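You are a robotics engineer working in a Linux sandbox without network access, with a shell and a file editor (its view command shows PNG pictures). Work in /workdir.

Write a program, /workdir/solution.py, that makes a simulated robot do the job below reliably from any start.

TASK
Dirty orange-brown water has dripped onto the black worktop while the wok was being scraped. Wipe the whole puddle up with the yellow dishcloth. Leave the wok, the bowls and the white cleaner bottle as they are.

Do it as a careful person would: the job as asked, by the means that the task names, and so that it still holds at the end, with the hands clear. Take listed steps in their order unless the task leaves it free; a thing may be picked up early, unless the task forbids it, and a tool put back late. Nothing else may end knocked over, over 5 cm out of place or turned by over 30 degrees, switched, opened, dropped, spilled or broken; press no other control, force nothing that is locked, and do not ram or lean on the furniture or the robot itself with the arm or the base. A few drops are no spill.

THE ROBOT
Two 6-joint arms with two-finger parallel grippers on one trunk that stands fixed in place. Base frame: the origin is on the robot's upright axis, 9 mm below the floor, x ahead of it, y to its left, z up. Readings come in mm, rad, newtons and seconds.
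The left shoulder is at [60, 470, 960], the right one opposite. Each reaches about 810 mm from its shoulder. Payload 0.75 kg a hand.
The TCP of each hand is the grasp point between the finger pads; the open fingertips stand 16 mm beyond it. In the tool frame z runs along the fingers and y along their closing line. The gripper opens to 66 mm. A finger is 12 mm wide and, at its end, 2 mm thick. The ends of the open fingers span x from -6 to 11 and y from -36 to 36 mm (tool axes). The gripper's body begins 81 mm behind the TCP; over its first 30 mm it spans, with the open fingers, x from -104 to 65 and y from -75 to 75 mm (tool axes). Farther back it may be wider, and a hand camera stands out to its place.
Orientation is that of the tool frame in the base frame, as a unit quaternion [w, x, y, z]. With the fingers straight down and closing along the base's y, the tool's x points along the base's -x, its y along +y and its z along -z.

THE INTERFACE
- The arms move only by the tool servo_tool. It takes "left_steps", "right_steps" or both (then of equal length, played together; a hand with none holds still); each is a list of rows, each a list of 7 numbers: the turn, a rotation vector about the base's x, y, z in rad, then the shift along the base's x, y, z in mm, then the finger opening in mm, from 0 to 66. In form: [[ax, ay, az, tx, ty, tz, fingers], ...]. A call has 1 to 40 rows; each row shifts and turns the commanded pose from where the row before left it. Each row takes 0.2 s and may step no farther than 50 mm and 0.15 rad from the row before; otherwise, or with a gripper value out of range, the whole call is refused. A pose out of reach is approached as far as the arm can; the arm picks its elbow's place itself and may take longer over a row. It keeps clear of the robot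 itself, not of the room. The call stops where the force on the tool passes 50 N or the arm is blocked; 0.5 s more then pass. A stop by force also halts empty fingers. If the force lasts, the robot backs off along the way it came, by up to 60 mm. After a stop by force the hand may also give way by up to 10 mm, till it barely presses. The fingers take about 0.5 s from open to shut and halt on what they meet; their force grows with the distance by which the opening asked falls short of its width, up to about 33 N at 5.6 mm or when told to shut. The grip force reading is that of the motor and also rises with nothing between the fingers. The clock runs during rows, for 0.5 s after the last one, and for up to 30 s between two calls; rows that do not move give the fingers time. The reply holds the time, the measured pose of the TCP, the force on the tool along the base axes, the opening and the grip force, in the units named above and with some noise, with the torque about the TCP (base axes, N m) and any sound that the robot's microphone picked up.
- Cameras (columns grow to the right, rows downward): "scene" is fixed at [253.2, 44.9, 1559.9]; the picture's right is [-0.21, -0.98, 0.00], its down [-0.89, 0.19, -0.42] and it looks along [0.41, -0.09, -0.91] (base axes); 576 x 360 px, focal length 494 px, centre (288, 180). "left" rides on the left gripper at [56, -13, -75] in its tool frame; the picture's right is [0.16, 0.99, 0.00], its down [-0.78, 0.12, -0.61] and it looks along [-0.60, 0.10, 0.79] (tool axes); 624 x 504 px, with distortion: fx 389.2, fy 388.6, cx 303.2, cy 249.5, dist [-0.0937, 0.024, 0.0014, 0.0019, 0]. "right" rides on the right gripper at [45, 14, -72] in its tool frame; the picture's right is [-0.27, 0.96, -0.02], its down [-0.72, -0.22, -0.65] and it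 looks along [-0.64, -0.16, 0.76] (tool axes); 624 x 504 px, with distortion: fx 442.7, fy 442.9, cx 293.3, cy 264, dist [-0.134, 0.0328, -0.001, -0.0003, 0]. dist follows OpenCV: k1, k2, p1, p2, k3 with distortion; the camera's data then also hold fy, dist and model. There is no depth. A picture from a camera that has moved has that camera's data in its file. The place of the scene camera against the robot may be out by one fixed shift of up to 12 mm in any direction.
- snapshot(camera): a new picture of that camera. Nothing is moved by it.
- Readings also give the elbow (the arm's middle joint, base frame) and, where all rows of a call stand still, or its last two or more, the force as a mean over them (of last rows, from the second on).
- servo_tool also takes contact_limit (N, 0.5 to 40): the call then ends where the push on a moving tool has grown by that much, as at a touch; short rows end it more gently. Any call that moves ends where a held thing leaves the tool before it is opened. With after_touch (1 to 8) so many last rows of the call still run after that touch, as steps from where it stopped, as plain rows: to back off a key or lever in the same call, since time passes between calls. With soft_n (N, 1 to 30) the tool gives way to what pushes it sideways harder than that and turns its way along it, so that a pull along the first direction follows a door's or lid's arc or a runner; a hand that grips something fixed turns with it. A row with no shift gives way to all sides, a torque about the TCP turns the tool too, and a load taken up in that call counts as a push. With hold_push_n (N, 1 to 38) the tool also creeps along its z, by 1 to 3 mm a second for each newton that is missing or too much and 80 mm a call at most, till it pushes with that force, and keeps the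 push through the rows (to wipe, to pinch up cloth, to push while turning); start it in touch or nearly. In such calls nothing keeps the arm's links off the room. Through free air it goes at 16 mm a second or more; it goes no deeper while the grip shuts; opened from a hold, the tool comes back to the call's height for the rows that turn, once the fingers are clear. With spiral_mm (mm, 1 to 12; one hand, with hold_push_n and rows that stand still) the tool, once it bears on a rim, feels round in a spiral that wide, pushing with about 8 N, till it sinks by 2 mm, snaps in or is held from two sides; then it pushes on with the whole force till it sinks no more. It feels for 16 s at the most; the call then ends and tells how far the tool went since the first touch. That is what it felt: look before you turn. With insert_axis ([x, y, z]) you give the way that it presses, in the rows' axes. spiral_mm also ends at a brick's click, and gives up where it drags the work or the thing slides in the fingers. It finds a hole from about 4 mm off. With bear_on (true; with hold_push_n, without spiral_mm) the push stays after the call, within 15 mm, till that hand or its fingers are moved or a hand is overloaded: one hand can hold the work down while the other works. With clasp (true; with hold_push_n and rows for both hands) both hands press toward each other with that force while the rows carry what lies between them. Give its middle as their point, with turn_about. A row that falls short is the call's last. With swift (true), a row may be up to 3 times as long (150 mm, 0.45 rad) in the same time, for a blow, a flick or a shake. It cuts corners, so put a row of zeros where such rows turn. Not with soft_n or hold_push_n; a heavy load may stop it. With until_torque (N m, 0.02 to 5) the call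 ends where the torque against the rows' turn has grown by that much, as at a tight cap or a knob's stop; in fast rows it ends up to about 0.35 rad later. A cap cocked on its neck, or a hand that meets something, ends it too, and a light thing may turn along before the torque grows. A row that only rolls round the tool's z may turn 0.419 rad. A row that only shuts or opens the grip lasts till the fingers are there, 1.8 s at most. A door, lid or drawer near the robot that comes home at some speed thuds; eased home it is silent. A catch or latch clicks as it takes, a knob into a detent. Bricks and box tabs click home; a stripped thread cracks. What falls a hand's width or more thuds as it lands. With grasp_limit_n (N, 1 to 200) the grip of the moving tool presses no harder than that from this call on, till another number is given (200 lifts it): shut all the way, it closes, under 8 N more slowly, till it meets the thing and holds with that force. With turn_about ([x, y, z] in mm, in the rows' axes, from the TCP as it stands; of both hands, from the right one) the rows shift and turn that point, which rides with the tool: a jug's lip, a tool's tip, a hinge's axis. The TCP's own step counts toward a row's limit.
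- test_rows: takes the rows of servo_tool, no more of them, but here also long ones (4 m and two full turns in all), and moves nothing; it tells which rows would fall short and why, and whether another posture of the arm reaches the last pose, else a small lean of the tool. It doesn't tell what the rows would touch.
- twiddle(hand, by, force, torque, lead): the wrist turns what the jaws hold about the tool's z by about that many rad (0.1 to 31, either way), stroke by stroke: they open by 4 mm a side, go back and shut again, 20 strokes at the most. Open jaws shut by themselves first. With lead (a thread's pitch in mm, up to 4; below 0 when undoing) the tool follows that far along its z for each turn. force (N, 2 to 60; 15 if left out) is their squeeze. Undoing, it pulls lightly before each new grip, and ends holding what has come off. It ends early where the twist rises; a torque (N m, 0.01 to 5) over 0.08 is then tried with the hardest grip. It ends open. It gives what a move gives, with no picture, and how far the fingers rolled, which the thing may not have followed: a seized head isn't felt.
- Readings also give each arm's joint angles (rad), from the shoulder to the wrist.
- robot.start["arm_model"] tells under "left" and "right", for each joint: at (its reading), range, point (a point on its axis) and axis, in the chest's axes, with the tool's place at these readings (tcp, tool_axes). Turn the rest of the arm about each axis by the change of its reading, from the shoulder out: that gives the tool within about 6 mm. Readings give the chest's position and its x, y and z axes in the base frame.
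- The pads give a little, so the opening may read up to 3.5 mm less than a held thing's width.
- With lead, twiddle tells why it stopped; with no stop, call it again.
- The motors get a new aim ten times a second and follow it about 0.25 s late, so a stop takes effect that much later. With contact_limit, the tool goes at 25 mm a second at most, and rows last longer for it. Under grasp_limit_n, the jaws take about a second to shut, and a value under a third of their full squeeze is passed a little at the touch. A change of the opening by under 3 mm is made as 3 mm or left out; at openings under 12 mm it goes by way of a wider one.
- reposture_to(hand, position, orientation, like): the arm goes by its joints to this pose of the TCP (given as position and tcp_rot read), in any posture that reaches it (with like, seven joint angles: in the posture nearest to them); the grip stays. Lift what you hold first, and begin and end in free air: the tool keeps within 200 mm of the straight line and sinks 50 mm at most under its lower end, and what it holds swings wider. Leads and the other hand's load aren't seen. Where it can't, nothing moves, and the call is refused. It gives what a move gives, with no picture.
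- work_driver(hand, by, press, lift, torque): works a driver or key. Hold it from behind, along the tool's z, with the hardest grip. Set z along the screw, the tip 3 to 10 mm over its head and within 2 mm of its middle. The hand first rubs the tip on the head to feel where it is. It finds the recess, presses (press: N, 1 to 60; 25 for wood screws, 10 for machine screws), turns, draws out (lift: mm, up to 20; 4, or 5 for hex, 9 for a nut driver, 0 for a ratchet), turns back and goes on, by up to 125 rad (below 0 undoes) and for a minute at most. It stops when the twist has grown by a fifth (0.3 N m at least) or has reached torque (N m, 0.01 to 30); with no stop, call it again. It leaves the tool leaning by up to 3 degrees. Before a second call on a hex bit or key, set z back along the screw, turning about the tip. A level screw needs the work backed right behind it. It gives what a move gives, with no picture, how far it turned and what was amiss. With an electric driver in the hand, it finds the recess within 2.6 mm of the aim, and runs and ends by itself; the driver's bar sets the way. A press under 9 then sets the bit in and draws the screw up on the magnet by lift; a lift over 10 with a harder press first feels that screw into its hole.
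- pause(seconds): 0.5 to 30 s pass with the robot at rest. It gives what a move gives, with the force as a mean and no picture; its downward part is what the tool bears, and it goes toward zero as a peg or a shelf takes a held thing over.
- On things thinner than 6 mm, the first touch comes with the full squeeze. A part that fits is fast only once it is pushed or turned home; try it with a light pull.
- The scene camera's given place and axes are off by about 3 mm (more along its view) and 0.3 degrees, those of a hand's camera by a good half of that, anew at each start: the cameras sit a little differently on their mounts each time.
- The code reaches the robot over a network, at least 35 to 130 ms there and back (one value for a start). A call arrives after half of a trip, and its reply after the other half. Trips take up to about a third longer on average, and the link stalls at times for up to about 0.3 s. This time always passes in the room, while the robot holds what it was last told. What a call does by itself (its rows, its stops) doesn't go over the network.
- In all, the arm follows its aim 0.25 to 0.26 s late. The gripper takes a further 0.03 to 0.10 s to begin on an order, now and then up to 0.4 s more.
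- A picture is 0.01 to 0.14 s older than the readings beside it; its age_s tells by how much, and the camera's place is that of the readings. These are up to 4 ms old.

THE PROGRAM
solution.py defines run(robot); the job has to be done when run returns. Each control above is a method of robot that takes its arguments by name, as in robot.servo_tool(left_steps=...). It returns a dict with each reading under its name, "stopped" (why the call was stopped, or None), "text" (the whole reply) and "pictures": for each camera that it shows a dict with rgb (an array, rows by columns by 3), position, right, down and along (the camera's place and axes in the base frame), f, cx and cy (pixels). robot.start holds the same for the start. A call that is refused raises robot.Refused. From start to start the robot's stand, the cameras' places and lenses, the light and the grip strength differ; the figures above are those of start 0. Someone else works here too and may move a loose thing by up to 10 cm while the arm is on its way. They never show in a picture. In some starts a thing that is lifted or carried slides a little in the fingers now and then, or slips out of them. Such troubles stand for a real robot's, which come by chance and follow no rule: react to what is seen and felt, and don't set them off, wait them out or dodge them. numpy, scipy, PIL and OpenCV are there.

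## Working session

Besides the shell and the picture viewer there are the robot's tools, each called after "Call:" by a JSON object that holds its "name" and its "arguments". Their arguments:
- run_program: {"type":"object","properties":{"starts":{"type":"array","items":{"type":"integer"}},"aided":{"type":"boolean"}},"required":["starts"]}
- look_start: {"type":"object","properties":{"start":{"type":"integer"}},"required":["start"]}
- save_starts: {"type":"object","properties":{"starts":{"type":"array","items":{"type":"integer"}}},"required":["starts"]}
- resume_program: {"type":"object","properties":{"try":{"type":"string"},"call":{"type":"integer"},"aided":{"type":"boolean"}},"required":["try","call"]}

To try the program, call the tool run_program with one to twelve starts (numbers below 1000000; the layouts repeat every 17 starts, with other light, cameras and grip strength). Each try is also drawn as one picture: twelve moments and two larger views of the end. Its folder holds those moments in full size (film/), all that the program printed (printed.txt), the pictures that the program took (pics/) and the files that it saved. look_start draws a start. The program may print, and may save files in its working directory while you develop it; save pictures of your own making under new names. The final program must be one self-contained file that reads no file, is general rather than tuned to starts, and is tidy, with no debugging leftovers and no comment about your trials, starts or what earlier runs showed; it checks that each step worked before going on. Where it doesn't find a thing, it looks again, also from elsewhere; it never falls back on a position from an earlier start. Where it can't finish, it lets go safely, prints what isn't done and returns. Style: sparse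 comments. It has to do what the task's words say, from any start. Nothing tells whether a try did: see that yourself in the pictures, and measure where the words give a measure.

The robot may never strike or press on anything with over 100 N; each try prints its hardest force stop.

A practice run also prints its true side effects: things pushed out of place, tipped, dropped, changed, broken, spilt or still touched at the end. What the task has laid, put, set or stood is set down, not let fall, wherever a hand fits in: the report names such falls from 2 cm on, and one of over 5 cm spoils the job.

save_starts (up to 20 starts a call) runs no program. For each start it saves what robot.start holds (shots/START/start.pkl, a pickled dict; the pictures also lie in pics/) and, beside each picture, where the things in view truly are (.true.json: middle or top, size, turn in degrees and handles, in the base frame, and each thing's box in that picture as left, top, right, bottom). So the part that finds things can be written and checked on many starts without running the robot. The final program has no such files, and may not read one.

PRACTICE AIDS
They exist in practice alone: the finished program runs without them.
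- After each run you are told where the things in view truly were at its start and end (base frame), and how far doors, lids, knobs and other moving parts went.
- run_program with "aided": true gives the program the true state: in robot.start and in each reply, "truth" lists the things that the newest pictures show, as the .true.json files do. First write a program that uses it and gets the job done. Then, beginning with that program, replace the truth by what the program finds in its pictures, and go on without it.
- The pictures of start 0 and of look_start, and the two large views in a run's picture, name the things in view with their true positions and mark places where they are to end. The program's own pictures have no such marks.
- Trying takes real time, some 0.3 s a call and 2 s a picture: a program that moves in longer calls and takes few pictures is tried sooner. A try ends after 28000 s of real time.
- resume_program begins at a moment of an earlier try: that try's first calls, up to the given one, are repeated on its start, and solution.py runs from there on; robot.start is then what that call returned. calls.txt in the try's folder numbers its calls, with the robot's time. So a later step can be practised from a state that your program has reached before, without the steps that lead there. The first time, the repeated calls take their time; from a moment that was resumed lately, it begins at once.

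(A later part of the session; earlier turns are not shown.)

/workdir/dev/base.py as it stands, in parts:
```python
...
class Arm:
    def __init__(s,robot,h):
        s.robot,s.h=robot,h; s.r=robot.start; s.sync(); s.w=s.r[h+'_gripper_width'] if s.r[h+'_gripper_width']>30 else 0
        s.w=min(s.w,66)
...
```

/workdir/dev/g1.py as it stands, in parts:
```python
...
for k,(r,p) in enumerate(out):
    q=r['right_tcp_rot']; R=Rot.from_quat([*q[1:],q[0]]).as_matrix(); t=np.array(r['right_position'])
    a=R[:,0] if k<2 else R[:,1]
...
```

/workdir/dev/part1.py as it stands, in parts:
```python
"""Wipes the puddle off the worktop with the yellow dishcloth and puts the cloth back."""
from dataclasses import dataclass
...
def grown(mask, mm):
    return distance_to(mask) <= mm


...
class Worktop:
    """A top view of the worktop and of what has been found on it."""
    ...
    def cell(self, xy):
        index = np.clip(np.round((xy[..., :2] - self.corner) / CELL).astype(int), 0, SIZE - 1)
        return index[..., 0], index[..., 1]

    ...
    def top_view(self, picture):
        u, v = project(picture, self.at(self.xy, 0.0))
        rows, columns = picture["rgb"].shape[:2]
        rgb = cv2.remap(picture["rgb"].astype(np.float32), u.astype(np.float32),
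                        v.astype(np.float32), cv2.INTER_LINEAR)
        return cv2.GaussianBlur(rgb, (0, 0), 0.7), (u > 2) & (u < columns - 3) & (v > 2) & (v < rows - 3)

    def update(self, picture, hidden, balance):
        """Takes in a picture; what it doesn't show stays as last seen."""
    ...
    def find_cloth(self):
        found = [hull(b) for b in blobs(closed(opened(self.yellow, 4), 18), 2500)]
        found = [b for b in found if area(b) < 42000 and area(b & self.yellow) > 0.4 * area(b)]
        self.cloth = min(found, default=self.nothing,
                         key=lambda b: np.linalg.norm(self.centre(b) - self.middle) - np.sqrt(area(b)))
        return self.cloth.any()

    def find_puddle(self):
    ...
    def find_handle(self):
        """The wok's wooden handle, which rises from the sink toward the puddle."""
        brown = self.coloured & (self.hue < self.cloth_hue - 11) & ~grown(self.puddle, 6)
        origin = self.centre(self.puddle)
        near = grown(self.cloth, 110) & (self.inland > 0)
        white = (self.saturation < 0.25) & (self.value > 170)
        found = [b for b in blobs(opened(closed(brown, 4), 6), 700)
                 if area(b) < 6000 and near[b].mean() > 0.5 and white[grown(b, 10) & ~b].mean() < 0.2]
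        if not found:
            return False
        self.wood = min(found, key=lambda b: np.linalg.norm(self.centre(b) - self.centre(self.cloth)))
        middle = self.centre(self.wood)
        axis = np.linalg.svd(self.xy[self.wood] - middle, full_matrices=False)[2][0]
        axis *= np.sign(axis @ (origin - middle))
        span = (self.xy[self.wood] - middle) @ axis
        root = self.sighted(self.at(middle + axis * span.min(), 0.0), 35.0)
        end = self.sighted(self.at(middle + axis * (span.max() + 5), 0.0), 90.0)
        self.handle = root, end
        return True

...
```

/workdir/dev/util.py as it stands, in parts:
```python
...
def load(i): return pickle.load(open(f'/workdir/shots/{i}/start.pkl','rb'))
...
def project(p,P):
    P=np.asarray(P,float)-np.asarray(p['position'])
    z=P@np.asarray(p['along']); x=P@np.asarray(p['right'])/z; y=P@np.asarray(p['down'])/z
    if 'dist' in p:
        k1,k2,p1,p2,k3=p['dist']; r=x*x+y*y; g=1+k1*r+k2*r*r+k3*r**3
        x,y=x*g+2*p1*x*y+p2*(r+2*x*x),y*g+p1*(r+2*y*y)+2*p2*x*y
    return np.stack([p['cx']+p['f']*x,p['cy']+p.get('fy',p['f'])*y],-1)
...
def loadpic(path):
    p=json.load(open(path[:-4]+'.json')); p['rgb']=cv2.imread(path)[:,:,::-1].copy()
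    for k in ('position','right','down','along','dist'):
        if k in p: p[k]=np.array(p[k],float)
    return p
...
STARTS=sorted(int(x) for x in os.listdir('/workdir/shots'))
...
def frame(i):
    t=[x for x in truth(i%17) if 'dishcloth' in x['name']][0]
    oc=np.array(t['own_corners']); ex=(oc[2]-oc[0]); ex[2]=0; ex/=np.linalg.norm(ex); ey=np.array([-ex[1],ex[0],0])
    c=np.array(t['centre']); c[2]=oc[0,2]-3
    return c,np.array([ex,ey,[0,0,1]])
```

View /workdir/dev/sheet.png

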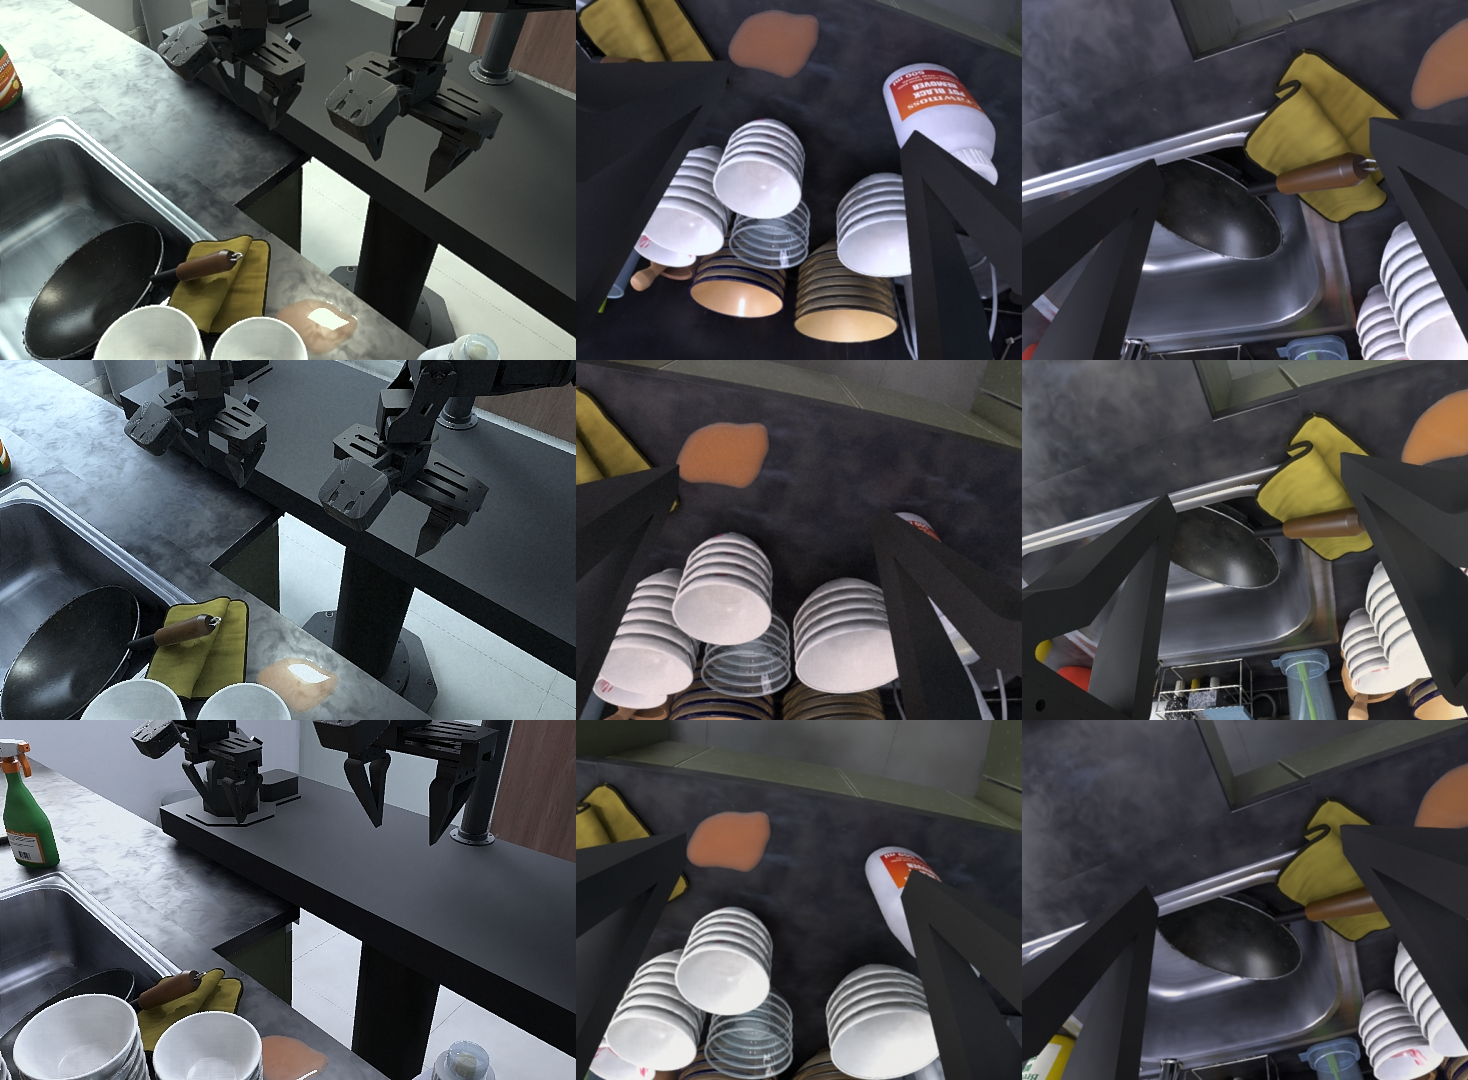

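```bash
cd /workdir/dev && cat > pnp.py <<'E'
from util import *
from scipy.spatial.transform import Rotation as Rot
from scipy.optimize import least_squares
A=np.linspace(0,2*np.pi,48,endpoint=False); CIR=np.c_[np.cos(A),np.sin(A),0*A]
def model(t):
    if 'dishcloth' in t['name']: return np.array(t['corners']) if t['lies_open']==0.73 else None
    if 'size' not in t: return None
    c=np.array(t['centre']); r=t['size'][0]/2; h=t['size'][2]/2
    if 'bowl' in t['name']: return np.vstack([c+CIR*r+[0,0,h-1],c+CIR*r*0.42-[0,0,h],c+CIR*r*0.76-[0,0,h*0.25]])
    if 'nozzle cap' in t['name']: return np.vstack([c+CIR*r-[0,0,h],c+CIR*r+[0,0,3],c+CIR*r*0.55+[0,0,h]])
def moved(p,x):
    R=Rot.from_rotvec(x[:3]); q=dict(p); q['position']=p['position']+x[3:]
    for k in('right','down','along'): q[k]=R.apply(p[k])
    return q
def fit(p,things):
    H,W=p['rgb'].shape[:2]
    it=[(model(t),np.array(t['box'],float)) for t in things if 'box' in t and model(t) is not None]
    it=[(m,b) for m,b in it if b.min()>-40 and b[2]<W+40 and b[3]<H+40]
    if len({tuple(m.mean(0)[:2].round(-1)) for m,b in it})<3: return None
    def res(x):
        q=moved(p,x); o=[]
        for m,b in it:
            uv=project(q,m); o.append(np.r_[uv.min(0),uv.max(0)]-b)
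        return np.concatenate(o)
    r=least_squares(res,np.zeros(6),x_scale=[.01]*3+[3]*3,loss='soft_l1',f_scale=1.0)
    return r.x,np.median(np.abs(r.fun))
if __name__=='__main__':
  for cam in('scene','left','right'):
    o=[]
    for i in STARTS:
        s=load(i); p=s['pictures'][cam]
        f=fit(p,json.load(open(f'/workdir/shots/{i}/pics/000_{cam}.true.json'))['things'])
        if f is None: continue
        x,e=f
        tcp=np.array(s[cam+'_position']) if cam!='scene' else frame(i)[0]
        d=Rot.from_rotvec(x[:3]).apply(tcp-p['position'])+p['position']+x[3:]-tcp
        o.append(np.r_[np.degrees(x[:3]),x[3:],d,e])
    print(cam,len(o)); print(np.percentile(o,[0,10,50,90,100],axis=0))
E
python3 pnp.py
```

```text
scene 93
[[ -12.4  -25.3  -12.8 -269.  -227.7 -255.9  -30.9  -32.   -42.     0.3]
 [  -0.5  -17.    -1.1 -205.3 -123.8 -147.4  -10.5   -6.3  -21.9    0.8]
 [   2.1   -3.3    0.3  -53.7  -29.2  -13.8   -0.4    2.4    8.2    1.9]
 [   8.9    0.7    2.     1.7    7.    22.    19.2   10.    17.7    4.3]
 [  17.3    2.9    4.8  104.4  105.8   49.9   48.4   30.6   58.6   10.7]]
left 91
[[ -13.8  -23.2  -18.5 -262.7 -164.4 -190.9 -241.  -130.8 -157.2    1.6]
 [  -7.9   -3.6   -4.9  -39.2  -32.8   -7.7  -42.7  -27.3   -5.5    3.4]
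 [  -2.8    0.1    0.4  -14.5    9.9   14.4  -13.8    6.7   14.5    7.8]
 [   4.5    5.     4.7    2.9   43.9   52.6   -0.9   32.7   52.1   17.3]
 [  18.    22.    17.8   73.3  102.1  120.7   38.7   68.1  109.1   38.4]]
right 34
[[  -5.2  -31.6  -14.6 -327.3 -270.4 -196.4 -299.2 -248.3 -166.7    6.9]
 [   3.5  -22.4   -4.5 -104.9 -161.3 -135.6  -93.1 -132.2 -114.5    8.8]
 [  12.4   -8.1    6.1  -53.  -100.8  -42.6  -42.   -72.8  -32.8   18.8]
 [  21.1    7.5   15.1   28.8  -23.1   39.9   29.   -18.7   37.    29.7]
 [  31.2   11.9   20.5  106.4   13.6  382.    88.9   12.4  374.8   45.6]]
```

```bash
cd /workdir/dev && python3 - <<'E'
from util import *
import glob, part1 as S
c,M=frame(8)
p0=loadpic('../runs/004_start8/pics/000_scene.png'); w=S.Worktop(p0)
for f in ['../runs/004_start8/pics/000_scene.png','../runs/004_start8/pics/025_scene.png']+sorted(glob.glob('../runs/006_start8/pics/*scene.png'))[::2]:
    rgb=w.top_view(loadpic(f))[0]*w.balance
    P=np.array([c+np.array([-42,v,0])@M for v in range(90,230,6)])
    a=rgb[w.cell(P)]
    print(f[-28:]); print(' R-B',(a[:,0]-a[:,2]).round().astype(int)); print(' R  ',a[:,0].round().astype(int))
o=[]
for i in STARTS:
    c,M=frame(i); p=load(i)['pictures']['scene']; w=S.Worktop(p); w.update(p,w.nothing,w.balance)
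    if w.find_cloth() and w.find_puddle():
        m=S.grown(w.puddle,24)&~S.grown(w.puddle|w.cloth,10); d=(w.rgb[...,0]-w.rgb[...,2])
        o.append([np.median(d[m]),d[m].std(),d[m].max()-np.median(d[m]),np.median(w.value[m]),np.median(d[w.puddle])])
print(np.percentile(o,[0,10,50,90,100],axis=0))
E
```

```text
04_start8/pics/000_scene.png
 R-B [  3  62  96 103 107 108 110 111 110 110 110 110 109 105  99  87  35  -7 -10 -10 -11 -10  -9  -7]
 R   [ 54 138 158 163 165 166 167 166 166 167 167 166 164 161 158 147  99  59  57  59  60  63  58  58]
04_start8/pics/025_scene.png
 R-B [  9  12  12  14  41  45  48  55  62  63  66  67  67  64  60  50  17  -7  -9  -9 -11  -8  -8  -7]
 R   [ 67  67  67  65 113 113 117 121 129 128 130 130 129 128 127 119  88  61  59  61  61  64  59  58]
06_start8/pics/036_scene.png
 R-B [ 99  98  68  23  10   9   9   8   6   5   6   7  11   9   6   6  13  22   3  -8 -10  -8  -7  -6]
 R   [146 149 116  39  45  49  53  55  55  58  55  55  56  58  61  62  78 103  65  56  57  58  56  54]
06_start8/pics/040_scene.png
 R-B [102  92  56  15   1   0  -1  -1  -2  -3  -2   1   1  -1  -2  -2   9  19  -1  -8  -9  -8  -7  -6]
 R   [149 144  97  36  38  41  46  48  50  51  50  50  48  50  55  55  74 101  60  54  58  58  56  55]
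06_start8/pics/045_scene.png
 R-B [102  93  59  15  -1  -4  -4  -5  -6  -6  -5  -4  -4  -4  -7  -7   7  18  -3  -9  -9  -8  -7  -6]
 R   [151 145  99  33  36  38  44  43  46  49  46  44  44  46  51  52  73 100  59  56  56  58  57  54]
[[ -8.7   1.5   2.3  41.7  59.7]
 [ -6.    1.7   2.9  50.3  70.5]
 [ -4.2   2.1   3.9  56.   86.9]
 [ -2.6   2.5   6.5  63.5 104.9]
 [ -1.    5.   27.   68.8 117.9]]
```

```bash
cd /workdir && cat > solution.py <<'E'
"""Wipes the puddle off the worktop with the yellow dishcloth and puts the cloth back."""
from itertools import product

import cv2
import numpy as np
from scipy import ndimage, sparse
from scipy.sparse.csgraph import dijkstra
from scipy.spatial import cKDTree
from scipy.spatial.transform import Rotation

WORKTOP_GUESS = 755.0  # for aiming only: the height to work at is felt at each grasp
CELL, SIZE = 2.0, 520  # top view: mm a cell, cells a side
TALLEST = 205.0
TRUNK_FRONT, TRUNK_TOP = 180.0, 840.0
TIP = 16.0
TRAVEL, PARK, HOVER = 260.0, 300.0, 80.0
OPEN = 60.0
PRESS = 4.0
PRESS_SAG = 18.0  # how far the command lies below the fingertips after pressing
UP = np.array([0.0, 0.0, 1.0])


class GiveUp(Exception):
    """The job can't be finished."""


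class Retry(Exception):
    """A step failed: let go, look again and go on from what is seen."""


def norm(v):
    return np.linalg.norm(v, axis=-1)


def unit(v):
    return v / np.maximum(norm(v), 1e-9)[..., None]


def bearing(v):
    return np.arctan2(v[1], v[0])


def toward(angle):
    return np.array([np.cos(angle), np.sin(angle)])


def facing(heading, tilt):
    """Fingers down, leaning so that they point toward the heading, their tips level."""
    return Rotation.from_euler("ZY", [heading, np.pi - tilt])


def at(xy, z):
    return np.concatenate([xy[..., :2], np.full(xy.shape[:-1] + (1,), z)], -1)


def distance_to(mask):
    return CELL * cv2.distanceTransform((~mask).astype(np.uint8), cv2.DIST_L2, 5).clip(0, 2 * SIZE)


def grown(mask, mm):
    return distance_to(mask) <= mm


def opened(mask, mm):
    return grown(~grown(~mask, mm), mm)


def closed(mask, mm):
    return ~opened(~mask, mm)


def area(mask):
    return mask.sum() * CELL ** 2


def blobs(mask, least_area):
    labels, _ = ndimage.label(mask)
    sizes = np.bincount(labels.ravel()) * CELL ** 2
    return [labels == k for k in range(1, len(sizes)) if sizes[k] >= least_area]


def joined_to(mask, seed):
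    labels, _ = ndimage.label(mask)
    return mask & np.isin(labels, np.unique(labels[seed]))


def hull(mask):
    filled = np.zeros(mask.shape, np.uint8)
    cv2.fillConvexPoly(filled, cv2.convexHull(cv2.findNonZero(mask.astype(np.uint8))), 1)
    return filled > 0


def project(camera, points):
    rays = points - camera["position"]
    depth = np.maximum(rays @ camera["along"], 1.0)
    x = np.clip(rays @ camera["right"] / depth, -1.3, 1.3)
    y = np.clip(rays @ camera["down"] / depth, -1.3, 1.3)
    k1, k2 = camera.get("dist", (0.0, 0.0))[:2]
    r2 = np.minimum(x * x + y * y, 1.7)
    bend = 1 + k1 * r2 + k2 * r2 * r2
    u = camera["cx"] + camera["f"] * x * bend
    v = camera["cy"] + camera.get("fy", camera["f"]) * y * bend
    rows, columns = camera["rgb"].shape[:2]
    return u, v, (depth > 1) & (u > 2) & (u < columns - 3) & (v > 2) & (v < rows - 3)


def placed(camera, turn, position):
    axes = {key: turn.apply(np.array(camera[key], float)) for key in ("right", "down", "along")}
    return {**camera, **axes, "position": position}


def blocked(eye, points, centres, radii):
    """Which of the points lie behind one of the spheres, seen from the eye."""
    offsets = centres - eye
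    along = unit(points - eye) @ offsets.T
    return ((along > 0) & (norm(offsets) ** 2 - along ** 2 < radii ** 2)).any(-1)


def white_balance(rgb):
    high, low = rgb.max(2), rgb.min(2)
    neutral = (low > 0.7 * high) & (high > 130) & (high < 250)
    white = rgb[neutral].mean(0) if neutral.sum() > 100 else np.ones(3)
    return (white.mean() / white).astype(np.float32)


class View:
    """A picture laid out on the worktop's plane and sorted by colour."""

    def __init__(self, grid, picture, balance, spheres=None):
        self.eye = np.array(picture["position"], float)
        u, v, self.seen = project(picture, grid)
        rgb = cv2.remap(picture["rgb"].astype(np.float32), u.astype(np.float32),
                        v.astype(np.float32), cv2.INTER_LINEAR)
        self.rgb = cv2.GaussianBlur(rgb, (0, 0), 0.7) * balance
        if spheres is not None:
            self.seen &= ~blocked(self.eye, grid[2::4, 2::4], *spheres).repeat(4, 0).repeat(4, 1)
        self.hue, saturation, self.value = cv2.split(cv2.cvtColor(self.rgb, cv2.COLOR_RGB2HSV))
        self.warmth = self.rgb[..., 0] - self.rgb[..., 2]
        self.coloured = (saturation > 0.36) & (self.value > 45) & (self.hue < 63)
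        self.white = (saturation < 0.25) & (self.value > 160)

    def yellow(self, cloth_hue):
        return self.coloured & (self.hue > cloth_hue - 7)


class Worktop:
    """What has been found on the worktop, as masks over a grid on its plane."""

    def __init__(self, scene):
        self.z = WORKTOP_GUESS
        eye, along = np.array(scene["position"], float), np.array(scene["along"], float)
        self.focus = (eye + along * (self.z - eye[2]) / along[2])[:2]
        self.focus[0] = max(self.focus[0], TRUNK_FRONT + 200)
        self.corner = self.focus - CELL * SIZE / 2
        self.xy = self.corner + CELL * np.moveaxis(np.indices((SIZE, SIZE)), 0, -1)
        self.grid = at(self.xy, self.z)
        self.nothing = np.zeros((SIZE, SIZE), bool)
        self.cloth = self.puddle = self.wet = self.wood = self.things = self.nothing
        self.room = distance_to(self.nothing)
        self.cloth_hue = 47.0
        self.handle = None

    def cell(self, xy):
        index = np.clip(np.round((xy[..., :2] - self.corner) / CELL).astype(int), 0, SIZE - 1)
        return index[..., 0], index[..., 1]

    def centre(self, mask):
        return self.xy[mask].mean(0)

    def around(self, xy, mm):
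        mask = self.nothing.copy()
        mask[self.cell(xy)] = True
        return grown(mask, mm)

    def likeliest(self, masks):
        return min(masks, default=self.nothing,
                   key=lambda m: norm(self.centre(m) - self.focus) + norm(self.centre(m)) - 2 * np.sqrt(area(m)))

    def find_cloth(self, view):
        yellow = view.yellow(self.cloth_hue)
        found = [hull(b) for b in blobs(closed(opened(yellow, 4), 18), 2000)
                 if np.median(view.value[b]) > 70]
        core = self.likeliest([b for b in found if area(b) < 40000 and yellow[b].mean() > 0.4])
        if not core.any():
            return False
        stained = view.coloured & grown(core, 50) & ~grown(self.wet | self.wood, 6)
        self.cloth = hull(joined_to(opened(stained, 6) | core, core)) if self.puddle.any() else core
        return True

    def find_puddle(self, view):
        self.cloth_hue = np.median(view.hue[self.cloth & view.coloured])
        orange = view.coloured & ~view.yellow(self.cloth_hue) & ~self.cloth
        found = []
        for blob in blobs(opened(orange, 6), 1000):
            rim = grown(blob, 14) & ~grown(blob | self.cloth, 6)
            shade = view.value[~grown(~blob, 5)]
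            if (rim.any() and np.mean(view.value[rim] < 0.75 * np.median(shade)) > 0.8
                    and shade.std() < 0.13 * shade.mean() and distance_to(~blob).max() > 20):
                found.append(blob)
        self.puddle = self.wet = self.likeliest(found)
        return self.puddle.any()

    def inland(self, xy):
        """How far the points lie behind the puddle's nearest end, seen from the robot."""
        away = unit(self.centre(self.puddle))
        return xy @ away - (self.xy[self.puddle] @ away).min()

    def find_handle(self, view):
        """The wok's wooden handle, which rises from the sink toward the puddle."""
        brown = view.coloured & (view.hue < self.cloth_hue - 11) & ~grown(self.puddle, 6)
        near = grown(self.cloth, 110)
        found = [b for b in blobs(opened(closed(brown, 4), 6), 700)
                 if area(b) < 7000 and near[b].mean() > 0.5 and view.white[grown(b, 10) & ~b].mean() < 0.2]
        if not found:
            return False
        self.wood = min(found, key=lambda b: norm(self.centre(b) - self.centre(self.cloth)))
        middle = self.centre(self.wood)
        axis = np.linalg.svd(self.xy[self.wood] - middle, full_matrices=False)[2][0]
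        axis *= np.sign(axis @ (self.centre(self.puddle) - middle))
        span = (self.xy[self.wood] - middle) @ axis
        ends = at(middle + np.outer([span.min(), span.max() + 5], axis), self.z)
        self.handle = ends + (view.eye - ends) * np.array([[35.0], [90.0]]) / (view.eye[2] - self.z)
        return True

    def outlines(self, view):
        flat = grown(self.cloth | self.puddle | self.wood, 8)
        black = np.median(view.value[grown(self.puddle, 30) & ~flat])
        light = (view.value > max(1.9 * black, 125)) | (view.coloured & ~view.yellow(self.cloth_hue))
        found = [b for b in blobs(opened(closed(light & ~flat, 6), 26), 0) if self.inland(self.centre(b)) > -80]
        return np.any([self.nothing] + found, axis=0)

    def find_things(self, view):
        """The bowls and the bottle. A rim overhangs its foot, so each outline is drawn out toward the eye."""
        self.things = self.outlines(view)
        behind = self.xy + 24 * unit(self.xy - view.eye[:2])
        self.room = distance_to(self.things | self.things[self.cell(behind)])

    def find_water(self, view):
        """Renews the wet mask wherever the view shows the bare worktop."""
        near = grown(self.puddle, 70) & (self.inland(self.xy) > -25)
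        cloth = joined_to(closed(view.coloured, 4), opened(view.yellow(self.cloth_hue), 4) | ~view.seen)
        bare = near & view.seen & ~grown(cloth, 8) & ~grown(self.wood, 30) & ~grown(self.things, 14)
        dry = bare & ~view.coloured
        if area(dry) < 1000:
            return
        warmer = view.warmth - np.percentile(view.warmth[dry], 40)
        lighter = view.rgb[..., 0] - np.median(view.rgb[..., 0][dry])
        drops = blobs(bare & (warmer > 7) & (warmer + 0.5 * lighter > 23) & (view.hue < 63), 12)
        self.wet = np.any([self.wet & ~bare] + drops, axis=0)

    def clearance(self, centres, radii):
        x, z = centres[..., 0], centres[..., 2]
        gap = np.hypot(self.room[self.cell(centres)], np.maximum(z - self.z - TALLEST, 0))
        gap = np.minimum(gap, 15 + np.hypot(np.maximum(x - TRUNK_FRONT, 0), np.maximum(z - TRUNK_TOP, 0)))
        if self.handle is not None:
            root, span = self.handle[0], self.handle[1] - self.handle[0]
            share = np.clip((centres - root) @ span / (span @ span), -0.6, 1)
            gap = np.minimum(gap, norm(centres - root - share[..., None] * span) - 13)
        return (gap - radii).min(-1)


class Hand:
    """One arm: its readings, its commanded pose and its shape. Places are those of the fingertips."""

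    def __init__(self, name, start):
        self.name = name
        self.read(start)
        self.aim, self.aim_turn, self.opening = self.tcp, self.turn, 66.0
        model = start["arm_model"][name]
        shoulder, elbow, wrist = np.array(model["point"])[[1, 3, 5]]
        self.shoulder = shoulder + start["chest position"]
        self.upper, self.fore = norm(elbow - shoulder), norm(wrist - elbow)
        self.length = norm(model["tcp"] - wrist) + TIP
        camera, back = start["pictures"][name], self.turn.inv()
        self.camera = placed(camera, back, back.apply(camera["position"] - self.tcp))

    def read(self, reply):
        w, x, y, z = reply[self.name + "_tcp_rot"]
        self.turn = Rotation.from_quat([x, y, z, w])
        self.tcp = np.array(reply[self.name + "_position"], float)
        self.tip = self.tcp + TIP * self.turn.apply(UP)
        self.width = reply[self.name + "_gripper_width"]

    def rows(self, tips, turn, step):
        rows = []
        for tcp in np.atleast_2d(tips) - TIP * turn.apply(UP):
            shift, twist = tcp - self.aim, (turn * self.aim_turn.inv()).as_rotvec()
            count = int(max(norm(shift) / step, norm(twist) / 0.12)) + 1
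            rows += [(np.r_[twist, shift] / count).tolist() + [self.opening]] * count
            self.aim, self.aim_turn = tcp, turn
        return rows

    def still(self, count):
        return [[0.0] * 6 + [self.opening]] * count

    def joints(self, tips, turn):
        wrist = tips - self.length * turn.apply(UP)
        ahead, span = unit(wrist - self.shoulder), norm(wrist - self.shoulder)[..., None]
        out = np.minimum((self.upper ** 2 - self.fore ** 2 + span ** 2) / (2 * span), self.upper)
        rise = np.sqrt(self.upper ** 2 - out ** 2) * unit(UP - ahead * ahead[..., 2:])
        return self.shoulder + out * ahead + rise, wrist

    def reaches(self, tips, turn):
        """Within reach, with the wrist neither straight nor rolled over."""
        elbow, wrist = self.joints(tips, turn)
        forearm, pointing = unit(wrist - elbow), turn.apply(UP)
        bend = np.arccos(np.clip(forearm @ pointing, -1, 1))
        under = unit(forearm * forearm[..., 2:] - UP) @ pointing
        return ((norm(wrist - self.shoulder) < 0.965 * (self.upper + self.fore))
                & (norm((wrist - self.shoulder)[..., :2]) > 170)
                & (bend > 0.28) & (bend < 2.0) & (under > -0.4 * np.sin(bend)))

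    @staticmethod
    def fingers(opening):
        one = np.array([[2, 1, 10, 9], [0, 6, -10, 16], [14, 10, -30, 15], [-14, 10, -30, 15],
                        [22, 15, -52, 18], [-22, 15, -52, 18]]) + [0, opening / 2, 0, 0]
        return np.vstack([one, one * [1, -1, 1, 1]])

    def spheres(self, tips, turn, opening, whole_arm=False):
        plate = [[x, y, -85, 21] for x, y in product((-24, 24), (-58, -20, 20, 58))]
        body = [[-62, 0, -112, 22], [-90, 0, -108, 28], [0, 0, -135, 42], [0, 0, -170, 42]]
        local = np.vstack([self.fingers(opening), plate, body, [*self.camera["position"], 17]])
        elbow, wrist = self.joints(tips, turn)
        links = [wrist + share * (elbow - wrist) for share in np.arange(0, 1.01 if whole_arm else 0.4, 0.125)]
        if whole_arm:
            links += [elbow + share * (self.shoulder - elbow) for share in np.arange(0.125, 1.01, 0.125)]
        centres = [tips[..., None, :] + turn.apply(local[:, :3] - TIP * UP), np.stack(links, -2)]
        return np.concatenate(centres, -2), np.r_[local[:, 3], np.full(len(links), 45.0)]

    def finger_spheres(self, tip, turn):
        local = self.fingers(self.opening)
        return tip + turn.apply(local[:, :3] - TIP * UP), local[:, 3]

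    def camera_at(self, tip, turn):
        return placed(self.camera, turn, tip + turn.apply(self.camera["position"] - TIP * UP))


class Stance:
    """A hand held at one angle: where it can work on the worktop, and its best grasp on the cloth."""

    def __init__(self, top, hand, turn, spots, margin):
        self.top, self.hand, self.turn = top, hand, turn
        self.pointing = turn.apply(UP)
        spots = spots[hand.reaches(at(spots, top.z + 10), turn)]
        room = top.clearance(*hand.spheres(at(spots, top.z + 10), turn, 8.0))
        self.spots, self.lack = spots[room > 8], np.maximum(margin - room[room > 8], 0)
        self.free = self.spots[self.lack == 0]
        self.cost, self.grasp, self.short = np.inf, None, np.inf

    def way_in(self, tip):
        hover = tip - HOVER * self.pointing
        return hover, at(hover - 40 * self.pointing, self.top.z + TRAVEL)

    def rate(self, depth, wet, homeward):
        top, hand = self.top, self.hand
        grasps = self.spots[depth[top.cell(self.spots)] > min(18, 0.6 * depth.max())]
        lens = self.turn.apply(hand.camera["position"] - TIP * UP)
        if not len(grasps) or not len(self.free) or lens[2] < 24:
            return
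        tips = at(grasps, top.z + 10)
        hover, high = self.way_in(tips)
        way = np.stack([tips, (tips + hover) / 2, hover, (hover + high) / 2, high])
        room = top.clearance(*hand.spheres(way, self.turn, OPEN)).min(0)
        side = self.turn.apply([0, OPEN / 2, 0])[:2]
        footing = np.minimum(depth[top.cell(grasps + side)], depth[top.cell(grasps - side)])
        free = cKDTree(self.free)
        cost = (2 * np.maximum(30 - room, 0) - np.minimum(footing, 22)
                - 0.7 * np.minimum(depth[top.cell(grasps)], 45)
                + 0.4 * free.query(grasps + homeward)[0] + 0.08 * norm(grasps - top.focus))
        cost[(room < 10) | ~hand.reaches(way, self.turn).all(0)] = np.inf
        gaps = free.query(wet)[0] if len(wet) else np.zeros(1)
        self.grasp, self.short = grasps[cost.argmin()], gaps.max()
        self.cost = cost.min() + 1.5 * gaps.mean() + 0.3 * gaps.max() + 30 * norm(self.pointing[:2]) ** 2

    def nearest_free(self, xy):
        return self.free[norm(self.free - xy).argmin()]

    def route(self, start, goal, step):
        """Evenly spaced points from the start to the free spot nearest the goal, round whatever is between."""
        a, b = cKDTree(self.spots).query_pairs(26, output_type="ndarray").T
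        effort = norm(self.spots[a] - self.spots[b]) * (1 + 0.15 * (self.lack[a] + self.lack[b]))
        graph = sparse.csr_matrix((effort, (a, b)), shape=(len(self.spots),) * 2)
        first = norm(self.spots - start).argmin()
        before = dijkstra(graph, directed=False, indices=first, return_predecessors=True)[1]
        chain = [norm(self.spots - self.nearest_free(goal)).argmin()]
        while chain[-1] != first:
            chain.append(before[chain[-1]])
            if chain[-1] < 0:
                raise Retry("there is no clear way across the worktop")
        path = np.vstack([start, self.spots[chain[-2::-1] or chain]])
        run_up = np.r_[0, np.cumsum(norm(np.diff(path, axis=0)))]
        marks = np.linspace(0, run_up[-1], int(run_up[-1] / step) + 2)[1:]
        return np.column_stack([np.interp(marks, run_up, column) for column in path.T])


class Job:
    def __init__(self, robot):
        self.robot = robot
        pictures = robot.start["pictures"]
        self.hands = [Hand(name, robot.start) for name in ("left", "right")]
        self.balance = {name: white_balance(picture["rgb"]) for name, picture in pictures.items()}
        self.top = Worktop(pictures["scene"])
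        self.view = self.lookout = self.home = self.stance = None
        self.level = self.top.z + 10

    # Moving

    def play(self, rows, may_stop=False, **options):
        count = max(map(len, rows.values()))
        rows = {hand: steps + hand.still(count - len(steps)) for hand, steps in rows.items()}
        for first in range(0, count, 40):
            part = {hand.name + "_steps": steps[first:first + 40] for hand, steps in rows.items()}
            try:
                reply = self.robot.servo_tool(**part, **options)
                stopped = reply["stopped"]
                for hand in self.hands:
                    hand.read(reply)
            except self.robot.Refused as refusal:
                stopped, may_stop = str(refusal), False
            if stopped:
                for hand in rows:
                    hand.aim = hand.tcp
                    hand.aim_turn = hand.aim_turn if may_stop else hand.turn
                if may_stop:
                    return
                raise Retry(stopped)

    def move(self, tips, step, **options):
        hand = self.stance.hand
        self.play({hand: hand.rows(tips, self.stance.turn, step)}, **options)

    def press(self, rows):
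        self.play({self.stance.hand: rows}, hold_push_n=PRESS, insert_axis=[0, 0, -1])

    def travel(self, poses):
        """Takes hands to poses high over the worktop, rising first."""
        rows = {}
        for hand, (tip, turn) in poses.items():
            hand.opening = 66.0
            if norm(tip - hand.tip) < 25 and (turn * hand.turn.inv()).magnitude() < 0.1:
                continue
            rows[hand] = []
            if hand.tip[2] < self.top.z + TALLEST + 25:
                rows[hand] = hand.rows(at(hand.tip, self.top.z + PARK), hand.aim_turn, 35) + hand.still(1)
            rows[hand] += hand.rows(tip, turn, 40)
        if rows:
            self.play(rows)

    # Looking

    def picture(self, camera):
        return self.robot.snapshot(camera=camera)["pictures"][camera]

    def sight_lines(self):
        """Points round the work, each with how much it matters to see it."""
        top = self.top
        known = top.cloth | top.puddle
        gap = distance_to(known if top.puddle.any() else known | top.around(top.focus, 170))[::10, ::10]
        return top.grid[::10, ::10][gap < 200], np.exp(-gap[gap < 200] / 50)

    def parking(self, hand):
        points, weights = self.sight_lines()
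        eye, turn = self.robot.start["pictures"]["scene"]["position"], facing(0, 0)

        def cost(tip):
            centres, radii = hand.spheres(tip, turn, 66.0, whole_arm=True)
            return (weights @ blocked(eye, points, centres, radii + 10) + 0.01 * norm(tip - hand.tip)
                    + 0.1 * max(420 - norm(tip[:2] - self.top.focus), 0))

        outward = np.sign(hand.shoulder[1])
        return min((at(hand.shoulder[:2] + 240 * toward(outward * angle), self.top.z + PARK)
                    for angle in np.radians(np.arange(-60, 61, 15))), key=cost), turn

    def vantage(self, hand):
        points, weights = self.sight_lines()
        focus, best = self.top.focus, (-np.inf, None)
        options = product(np.radians([-45, -25, 0, 25, 45]), (90, 140, 200, 280, 400),
                          np.radians([-20, 0, 20]), np.radians([-10, 0, 15]))
        for side, back, swing, tilt in options:
            heading = bearing(focus) + side
            pose = at(focus - back * toward(heading), self.top.z + 350), facing(heading + swing, tilt)
            if hand.reaches(*pose) and pose[0][0] > TRUNK_FRONT:
                camera = hand.camera_at(*pose)
                shown = project(camera, points)[2] & ~blocked(camera["position"], points, *hand.finger_spheres(*pose))
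                score = weights @ shown / weights.sum() - 0.0004 * back - 0.05 * abs(side)
                best = max(best, (score, pose), key=lambda pair: pair[0])
        return best[1]

    def scene_view(self):
        shapes = [hand.spheres(hand.tip, hand.turn, hand.width, whole_arm=True) for hand in self.hands]
        centres, radii = (np.concatenate(part) for part in zip(*shapes))
        return View(self.top.grid, self.picture("scene"), self.balance["scene"], (centres, radii + 20))

    def hand_view(self, hand, picture, fix):
        eye = picture["position"]
        centres, radii = hand.finger_spheres(hand.tip, hand.turn)
        return View(self.top.grid, placed(picture, fix, eye), self.balance[hand.name],
                    (eye + fix.apply(centres - eye), radii))

    def line_up(self, hand, picture, scene):
        """The turn of a hand's camera that lays the cloth and the water where the scene camera shows them."""
        top, fix, reach = self.top, Rotation.identity(), 35
        warm = (scene.warmth > 22) & (scene.hue < 63)
        shown = np.where(warm, 1.0, np.where(scene.white, 0.0, -1.0)) * scene.seen
        for swings in (np.arange(-9, 10, 3), np.arange(-2, 3)):
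            view = self.hand_view(hand, picture, fix)
            if not (top.find_cloth(view) and (top.puddle.any() or top.find_puddle(view))):
                break
            marks = (view.coloured & grown(top.cloth | top.puddle, 40)).astype(np.float32)
            middle = top.centre(marks > 0)
            trials = []
            for swing in swings:
                pivot = ((middle - top.corner) / CELL)[::-1].tolist()
                turned = cv2.warpAffine(marks, cv2.getRotationMatrix2D(pivot, float(swing), 1), (SIZE, SIZE))
                fit = cv2.matchTemplate(shown.astype(np.float32), turned[reach:-reach, reach:-reach], cv2.TM_CCORR)
                trials.append((fit.max(), swing, np.unravel_index(fit.argmax(), fit.shape)))
            score, swing, index = max(trials)
            if self.home is None:
                top.puddle = top.nothing
            if score < 0.2 * marks.sum():
                break
            ray = at(middle, top.z) - picture["position"]
            yaw = Rotation.from_euler("z", swing, degrees=True)
            lean = np.cross(unit(yaw.apply(ray)), unit(ray + at(CELL * (np.array(index) - reach), 0)))
            fix = Rotation.from_rotvec(lean) * yaw * fix
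        return fix

    def look(self, lookout):
        """A view from the scene camera or, given a lookout, from that hand's camera."""
        poses = {hand: self.parking(hand) for hand in self.hands}
        if lookout is None or "fix" not in lookout:
            self.travel(poses)
            scene = self.scene_view()
            if lookout is None:
                return scene
        hand = lookout["hand"]
        self.travel({other: pose for other, pose in poses.items() if other is not hand})
        self.travel({hand: lookout["pose"]})
        picture = self.picture(hand.name)
        if "fix" not in lookout:
            self.balance[hand.name] = white_balance(picture["rgb"])
            lookout["fix"] = self.line_up(hand, picture, scene)
        return self.hand_view(hand, picture, lookout["fix"])

    def lookouts(self):
        yield self.lookout
        yield None
        for hand in sorted(self.hands, key=lambda h: norm(h.shoulder[:2] - self.top.focus)) * 2:
            pose = self.vantage(hand)
            if pose is not None:
                yield {"hand": hand, "pose": pose}

    def discover(self, view):
        """Finds the work afresh, and tells whether the view shows all of it."""
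        top = self.top
        top.puddle = top.wet = top.wood = top.nothing
        top.cloth_hue = 47.0
        if not top.find_cloth(view):
            return False
        has_puddle = top.find_puddle(view)
        top.focus = top.centre(top.cloth)
        if not has_puddle:
            return False
        top.focus = 0.35 * top.focus + 0.65 * top.centre(top.puddle)
        has_handle = top.find_handle(view)
        top.find_things(view)
        from_front = (view.eye[:2] - top.focus) @ top.focus < 0
        return has_handle and from_front and view.seen[grown(top.cloth | top.puddle, 10)].mean() > 0.97

    def survey(self):
        top, usable = self.top, None
        for lookout in self.lookouts():
            view = self.look(lookout)
            if self.discover(view) if self.home is None else top.find_cloth(view):
                break
            if self.home is None and top.puddle.any():
                usable = lookout, view
        else:
            if usable is None:
                raise GiveUp("the cloth or the puddle is nowhere to be seen")
            lookout, view = usable
            self.discover(view)
        self.lookout, self.view = lookout, view
        if self.home is not None:
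            top.find_things(view)
            top.find_water(view)

    def check_unmoved(self):
        top, hand = self.top, self.stance.hand
        near = View(top.grid, self.picture(hand.name), self.balance[hand.name])
        if near.coloured[top.around(self.stance.grasp, 18)].mean() < 0.45:
            raise Retry("the cloth isn't under the fingers")
        if self.lookout is None:
            now = self.scene_view()
            seen = now.seen & self.view.seen & top.around(top.focus, 320)
            cloth = now.yellow(top.cloth_hue) ^ self.view.yellow(top.cloth_hue)
            cloth &= (now.coloured ^ self.view.coloured) & grown(top.cloth, 110)
            things = top.outlines(now) & ~grown(top.things, 12) & now.white & ~self.view.white
            if area(opened((cloth | things) & seen, 6)) > 500:
                raise Retry("something has been moved")

    # Planning

    def resting_place(self):
        """Where the cloth lies, or beside the puddle if it lies on it."""
        puddle = self.top.centre(self.top.puddle)
        offset = self.top.centre(self.top.cloth) - puddle
        return puddle + unit(offset) * max(norm(offset), 150)

    def choose_stance(self, margin):
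        top = self.top
        home = self.resting_place() if self.home is None else self.home
        # A dragged cloth trails behind the fingers, so they go a little beyond its place.
        self.homeward = home + 20 * unit(home - top.centre(top.puddle)) - top.centre(top.cloth)
        zone = hull(grown(top.puddle | top.wet, 30) | top.cloth | top.around(home, 80))
        zone = (zone & (top.inland(top.xy) > 10)) | top.cloth
        spots = top.xy[::4, ::4][zone[::4, ::4]]
        wet = top.xy[::3, ::3][grown(top.wet, 8)[::3, ::3]]
        depth = distance_to(~top.cloth)
        stances = []
        for hand, swing, tilt in product(self.hands, np.arange(-84, 85, 12), (14, 24, 32, 38, 43)):
            heading = bearing(top.focus - hand.shoulder[:2]) + np.radians(swing)
            stances.append(Stance(top, hand, facing(heading, np.radians(tilt)), spots, margin))
            stances[-1].rate(depth, wet, self.homeward)
        best = min(stances, key=lambda stance: stance.cost)
        if not np.isfinite(best.cost):
            raise GiveUp("no hand can get at the cloth")
        return best

    # Working

    def check_grip(self):
        if self.stance.hand.width < 1.2:
            raise Retry("the cloth isn't in the fingers")

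    def bear_down(self):
        hand = self.stance.hand
        for _ in range(5):
            before = hand.tip[2]
            self.press(hand.still(4))
            hand.aim = at(hand.aim, hand.tcp[2] - PRESS_SAG)
            if hand.tip[2] < self.top.z - 25:
                break
            if before - hand.tip[2] < 1.5 and hand.tip[2] < self.level + 25:
                return
        raise Retry("the fingers didn't come down on the worktop")

    def take_cloth(self):
        stance, hand = self.stance, self.stance.hand
        tip = at(stance.grasp, self.level)
        hover, high = stance.way_in(tip)
        self.travel({other: self.parking(other) for other in self.hands if other is not hand})
        hand.opening = OPEN
        self.play({hand: hand.rows(high, stance.turn, 40) + hand.still(1) + hand.rows(hover, stance.turn, 30)})
        if norm(hand.tip - hover) > 14:
            hand.aim = hand.aim + 0.7 * (hand.tip - hover)
            self.move(hover, 15)
        if norm(hand.tip - hover) > 25:
            raise Retry("the hand didn't get to the cloth")
        self.check_unmoved()
        self.move(tip - 45 * stance.pointing, 15)
        self.move(tip + 25 * stance.pointing, 5, contact_limit=8, may_stop=True)
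        self.bear_down()
        self.level = hand.tip[2]
        if self.home is None:
            self.home = self.resting_place()
        hand.opening = 0.0
        self.press(hand.still(3))
        self.check_grip()

    def slide(self, goal):
        """Eases the pressure and draws the cloth along the worktop."""
        hand = self.stance.hand
        start = (hand.aim + TIP * self.stance.pointing)[:2]
        path = at(self.stance.route(start, goal, 14), self.level + 18)
        self.move(np.vstack([at(start, self.level + 22), path, at(path[-1], self.level + 2)]), 20)
        self.check_grip()

    def strokes(self):
        """Ends of strokes over the water: its middle, then lane by lane from back to front, and the middle again."""
        top = self.top
        away = unit(top.centre(top.puddle))
        along = np.array([-away[1], away[0]])
        along *= np.sign(along @ (top.centre(top.puddle) - self.home))
        length, width = top.xy[top.wet] @ along, top.xy[top.wet] @ away
        middle, half = (width.min() + width.max()) / 2, max(np.ptp(width) / 2 - 14, 16)
        lanes = middle + np.linspace(half, -half, 2 * int(np.ceil(half / 35)))
        span = [length.min() - 22, length.max() + 22]
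        return [[lane * away + end * along for end in (span[::-1] if count % 2 else span)]
                for count, lane in enumerate([middle, *lanes, middle])]

    def wipe(self):
        stance, hand, top = self.stance, self.stance.hand, self.top
        strokes = self.strokes()
        self.slide(strokes[0][0])
        self.bear_down()
        self.level = hand.tip[2]
        swept = top.nothing
        for count, stroke in enumerate(strokes):
            rows, paths = [], []
            for end in stroke:
                start = hand.aim + TIP * stance.pointing
                paths.append(stance.route(start[:2], end, 8 if count else 6))
                rows += hand.rows(at(paths[-1], start[2]), stance.turn, 10)
            self.press(rows)
            self.check_grip()
            if hand.tip[2] < self.level - 14 or norm(hand.tip[:2] - paths[-1][-1]) > 40:
                raise Retry("the hand left its stroke")
            swept = swept | top.around(np.vstack(paths), 45)
        hand.aim = at(hand.aim, hand.tcp[2] - PRESS_SAG)
        top.wet = top.wet & ~swept

    def let_go(self):
        if self.stance is None:
            return
        stance, hand = self.stance, self.stance.hand
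        rows = []
        if hand.opening == 0:
            hand.opening = 45.0
            rows = hand.still(2)
        hover, high = stance.way_in(hand.tip)
        if hover[2] < high[2]:
            rows += hand.rows(hover, stance.turn, 20) + hand.rows(high + 20 * UP, stance.turn, 35)
        if rows:
            self.play({hand: rows}, may_stop=True)
        self.stance = None

    def use_cloth(self, margin):
        top = self.top
        self.stance = self.choose_stance(margin)
        self.take_cloth()
        rest = self.stance.grasp + self.homeward
        if not top.wet.any():
            self.slide(rest)
        elif self.stance.short > 70 and norm(top.centre(top.cloth) - top.centre(top.wet)) > 110:
            # This hand can't cover the water: bring the cloth to where the other can take it.
            self.slide(top.centre(top.wet))
        else:
            for _ in range(3):
                self.wipe()
                self.slide(rest)
                if self.lookout is None:
                    top.find_water(self.scene_view())
                if not top.wet.any():
                    break

    def cloth_is_back(self):
        top = self.top
        return norm(top.centre(top.cloth) - self.home) < 50 and top.cloth[top.puddle].mean() < 0.15

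    def work(self):
        top, tidied = self.top, 0
        self.discover(View(top.grid, self.robot.start["pictures"]["scene"], self.balance["scene"]))
        for margin in (28, 28, 28, 22, 22, 16, 16, 16, 12, 12, None):
            try:
                self.survey()
                if not top.wet.any() and (self.cloth_is_back() or tidied == 2):
                    return
                if margin is not None:
                    tidied += not top.wet.any()
                    self.use_cloth(margin)
            except Retry as trouble:
                print("Starting over:", trouble)
            self.let_go()
        raise GiveUp("no attempts are left")


def run(robot):
    job = Job(robot)
    try:
        job.work()
        print("The puddle is wiped up" + ("." if job.cloth_is_back() else ", but the cloth isn't back in its place."))
    except GiveUp as reason:
        job.let_go()
        wiped = job.home is not None and not job.top.wet.any()
        print("Not done:", "the cloth isn't put back;" if wiped else "the puddle isn't all wiped up;", reason)
E
cd dev && cat > p2.py <<'E'
from util import *
import sys,time
sys.path.insert(0,'/workdir')
import solution as S
class Fake:
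    def __init__(s,st): s.start=st
ims=[]
sel=[int(a) for a in sys.argv[1:]] or STARTS
for i in sel:
    s=load(i); c,M=frame(i); p=s['pictures']['scene']; t0=time.time()
    J=S.Job(Fake(s)); w=J.top; v=S.View(w.grid,p,J.balance['scene'])
    T=lambda q:(M@(np.r_[q[:2],c[2] if len(q)==2 else q[2]]-c))
    ok=J.discover(v); t1=time.time()
    im=np.clip(v.rgb[:,:,::-1],0,255).astype(np.uint8).copy()
    msg=f'{i} {int(ok)} '
    if w.cloth.any() and np.linalg.norm(T(w.centre(w.cloth)))>45: msg+=' BADCLOTH'
    if w.puddle.any() and np.linalg.norm(T(w.centre(w.puddle))-[-53,140,0])>30: msg+=' BADPUDDLE'
    if w.puddle.any():
        try:
            st=J.choose_stance(28); pt=M@st.pointing
            room=w.clearance(*st.hand.spheres(S.at(st.grasp,w.z+10),st.turn,60))
            msg+=f'{st.hand.name[0]} head {np.degrees(S.bearing(pt)):.0f} tilt {np.degrees(np.arccos(-pt[2])):.0f} grasp {T(st.grasp)[:2].round()} room {room:.0f} short {st.short:.0f} cost {st.cost:.0f}'
            for q in st.free: im[w.cell(q)]=255
            cv2.circle(im,tuple(int(a) for a in w.cell(st.grasp)[::-1]),3,(0,0,255),-1)
            J.home=J.resting_place(); q=st.grasp
            for sk in J.strokes()+[[st.grasp+J.homeward]]:
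                for e in sk:
                    r=np.vstack([q,st.route(q,e,8)]); q=r[-1]
                    cv2.polylines(im,[np.array(w.cell(r)).T[:,::-1].astype(np.int32).copy()],False,(255,80,0),1)
        except (S.GiveUp,S.Retry) as e: msg+=str(e)
    for m,col in((w.cloth,(0,255,0)),(w.wood,(0,0,255)),(w.room==0,(255,0,255))):
        cv2.drawContours(im,cv2.findContours(m.astype(np.uint8),cv2.RETR_LIST,1)[0],-1,col,1)
    if len(sel)<40 or 'BAD' in msg or not ok or 'head' not in msg: print(msg,f'{t1-t0:.1f} {time.time()-t1:.1f}s')
    a,b=w.cell(c+np.array([0,120,0])@M)
    im=cv2.getRectSubPix(im,(280,200),(float(b),float(a)))[::-1,::-1].copy(); cv2.putText(im,str(i),(3,15),0,0.6,(0,0,255),2); ims.append(im)
while len(ims)%6: ims.append(ims[0]*0)
cv2.imwrite('sheet.png',np.vstack([np.hstack(ims[k:k+6]) for k in range(0,len(ims),6)]))
E
python3 p2.py 0 17 19 3 4 5 22 6 7 8 9 43 10 11 12 14 15 16 23 27 40 44 60 56
```

```text
0 1 r head 25 tilt 43 grasp [-39. -14.] room 29 short 126 cost 127 0.2 0.1s
17 1 r head 24 tilt 43 grasp [-42. -20.] room 34 short 111 cost 102 0.1 0.1s
19 1 l head -6 tilt 43 grasp [-39.  10.] room 28 short 22 cost -9 0.1 0.3s
3 1 l head 0 tilt 43 grasp [-37.   2.] room 35 short 22 cost -12 0.1 0.3s
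4 1 l head 5 tilt 43 grasp [-38.  -9.] room 36 short 18 cost -18 0.1 0.2s
5 1 r head -9 tilt 43 grasp [-49.  -2.] room 31 short 20 cost -13 0.1 0.2s
22 1 r head -9 tilt 43 grasp [-42.   5.] room 30 short 21 cost -13 0.1 0.2s
6 1 r head -4 tilt 43 grasp [-46.  -8.] room 33 short 18 cost -13 0.1 0.3s
7 1 l head -4 tilt 38 grasp [-51.  -6.] room 30 short 20 cost -19 0.1 0.3s
8 1 r head 2 tilt 43 grasp [-44.  -9.] room 34 short 22 cost -13 0.1 0.3s
9 1 l head 8 tilt 43 grasp [-43.  -2.] room 36 short 23 cost -14 0.1 0.2s
43 1 l head 8 tilt 43 grasp [-35.  -5.] room 35 short 23 cost -14 0.1 0.2s
10 1 r head 6 tilt 43 grasp [-45. -11.] room 29 short 22 cost -12 0.1 0.2s
11 1 l head -11 tilt 43 grasp [-59. -11.] room 35 short 18 cost -7 0.1 0.2s
12 1 r head 9 tilt 43 grasp [-38.  -7.] room 31 short 30 cost -8 0.1 0.3s
14 1 l head 1 tilt 43 grasp [-39.  -7.] room 29 short 21 cost -13 0.1 0.3s
15 1 r head 6 tilt 43 grasp [-47. -15.] room 36 short 33 cost -8 0.1 0.3s
16 1 l head 2 tilt 43 grasp [-41.  -4.] room 34 short 21 cost -11 0.1 0.3s
23 1 r head -3 tilt 43 grasp [-48. -10.] room 30 short 20 cost -11 0.1 0.3s
27 1 r head 7 tilt 43 grasp [-49.  -9.] room 32 short 20 cost -16 0.1 0.3s
40 1 r head -4 tilt 43 grasp [-39.  -5.] room 38 short 22 cost -16 0.1 0.3s
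44 1 r head 7 tilt 43 grasp [-54. -13.] room 34 short 22 cost -12 0.1 0.3s
60 1 l head 8 tilt 43 grasp [-31.  -6.] room 38 short 20 cost -17 0.1 0.2s
56 1 r head -10 tilt 43 grasp [-37.  -6.] room 31 short 18 cost -16 0.1 0.2s
```

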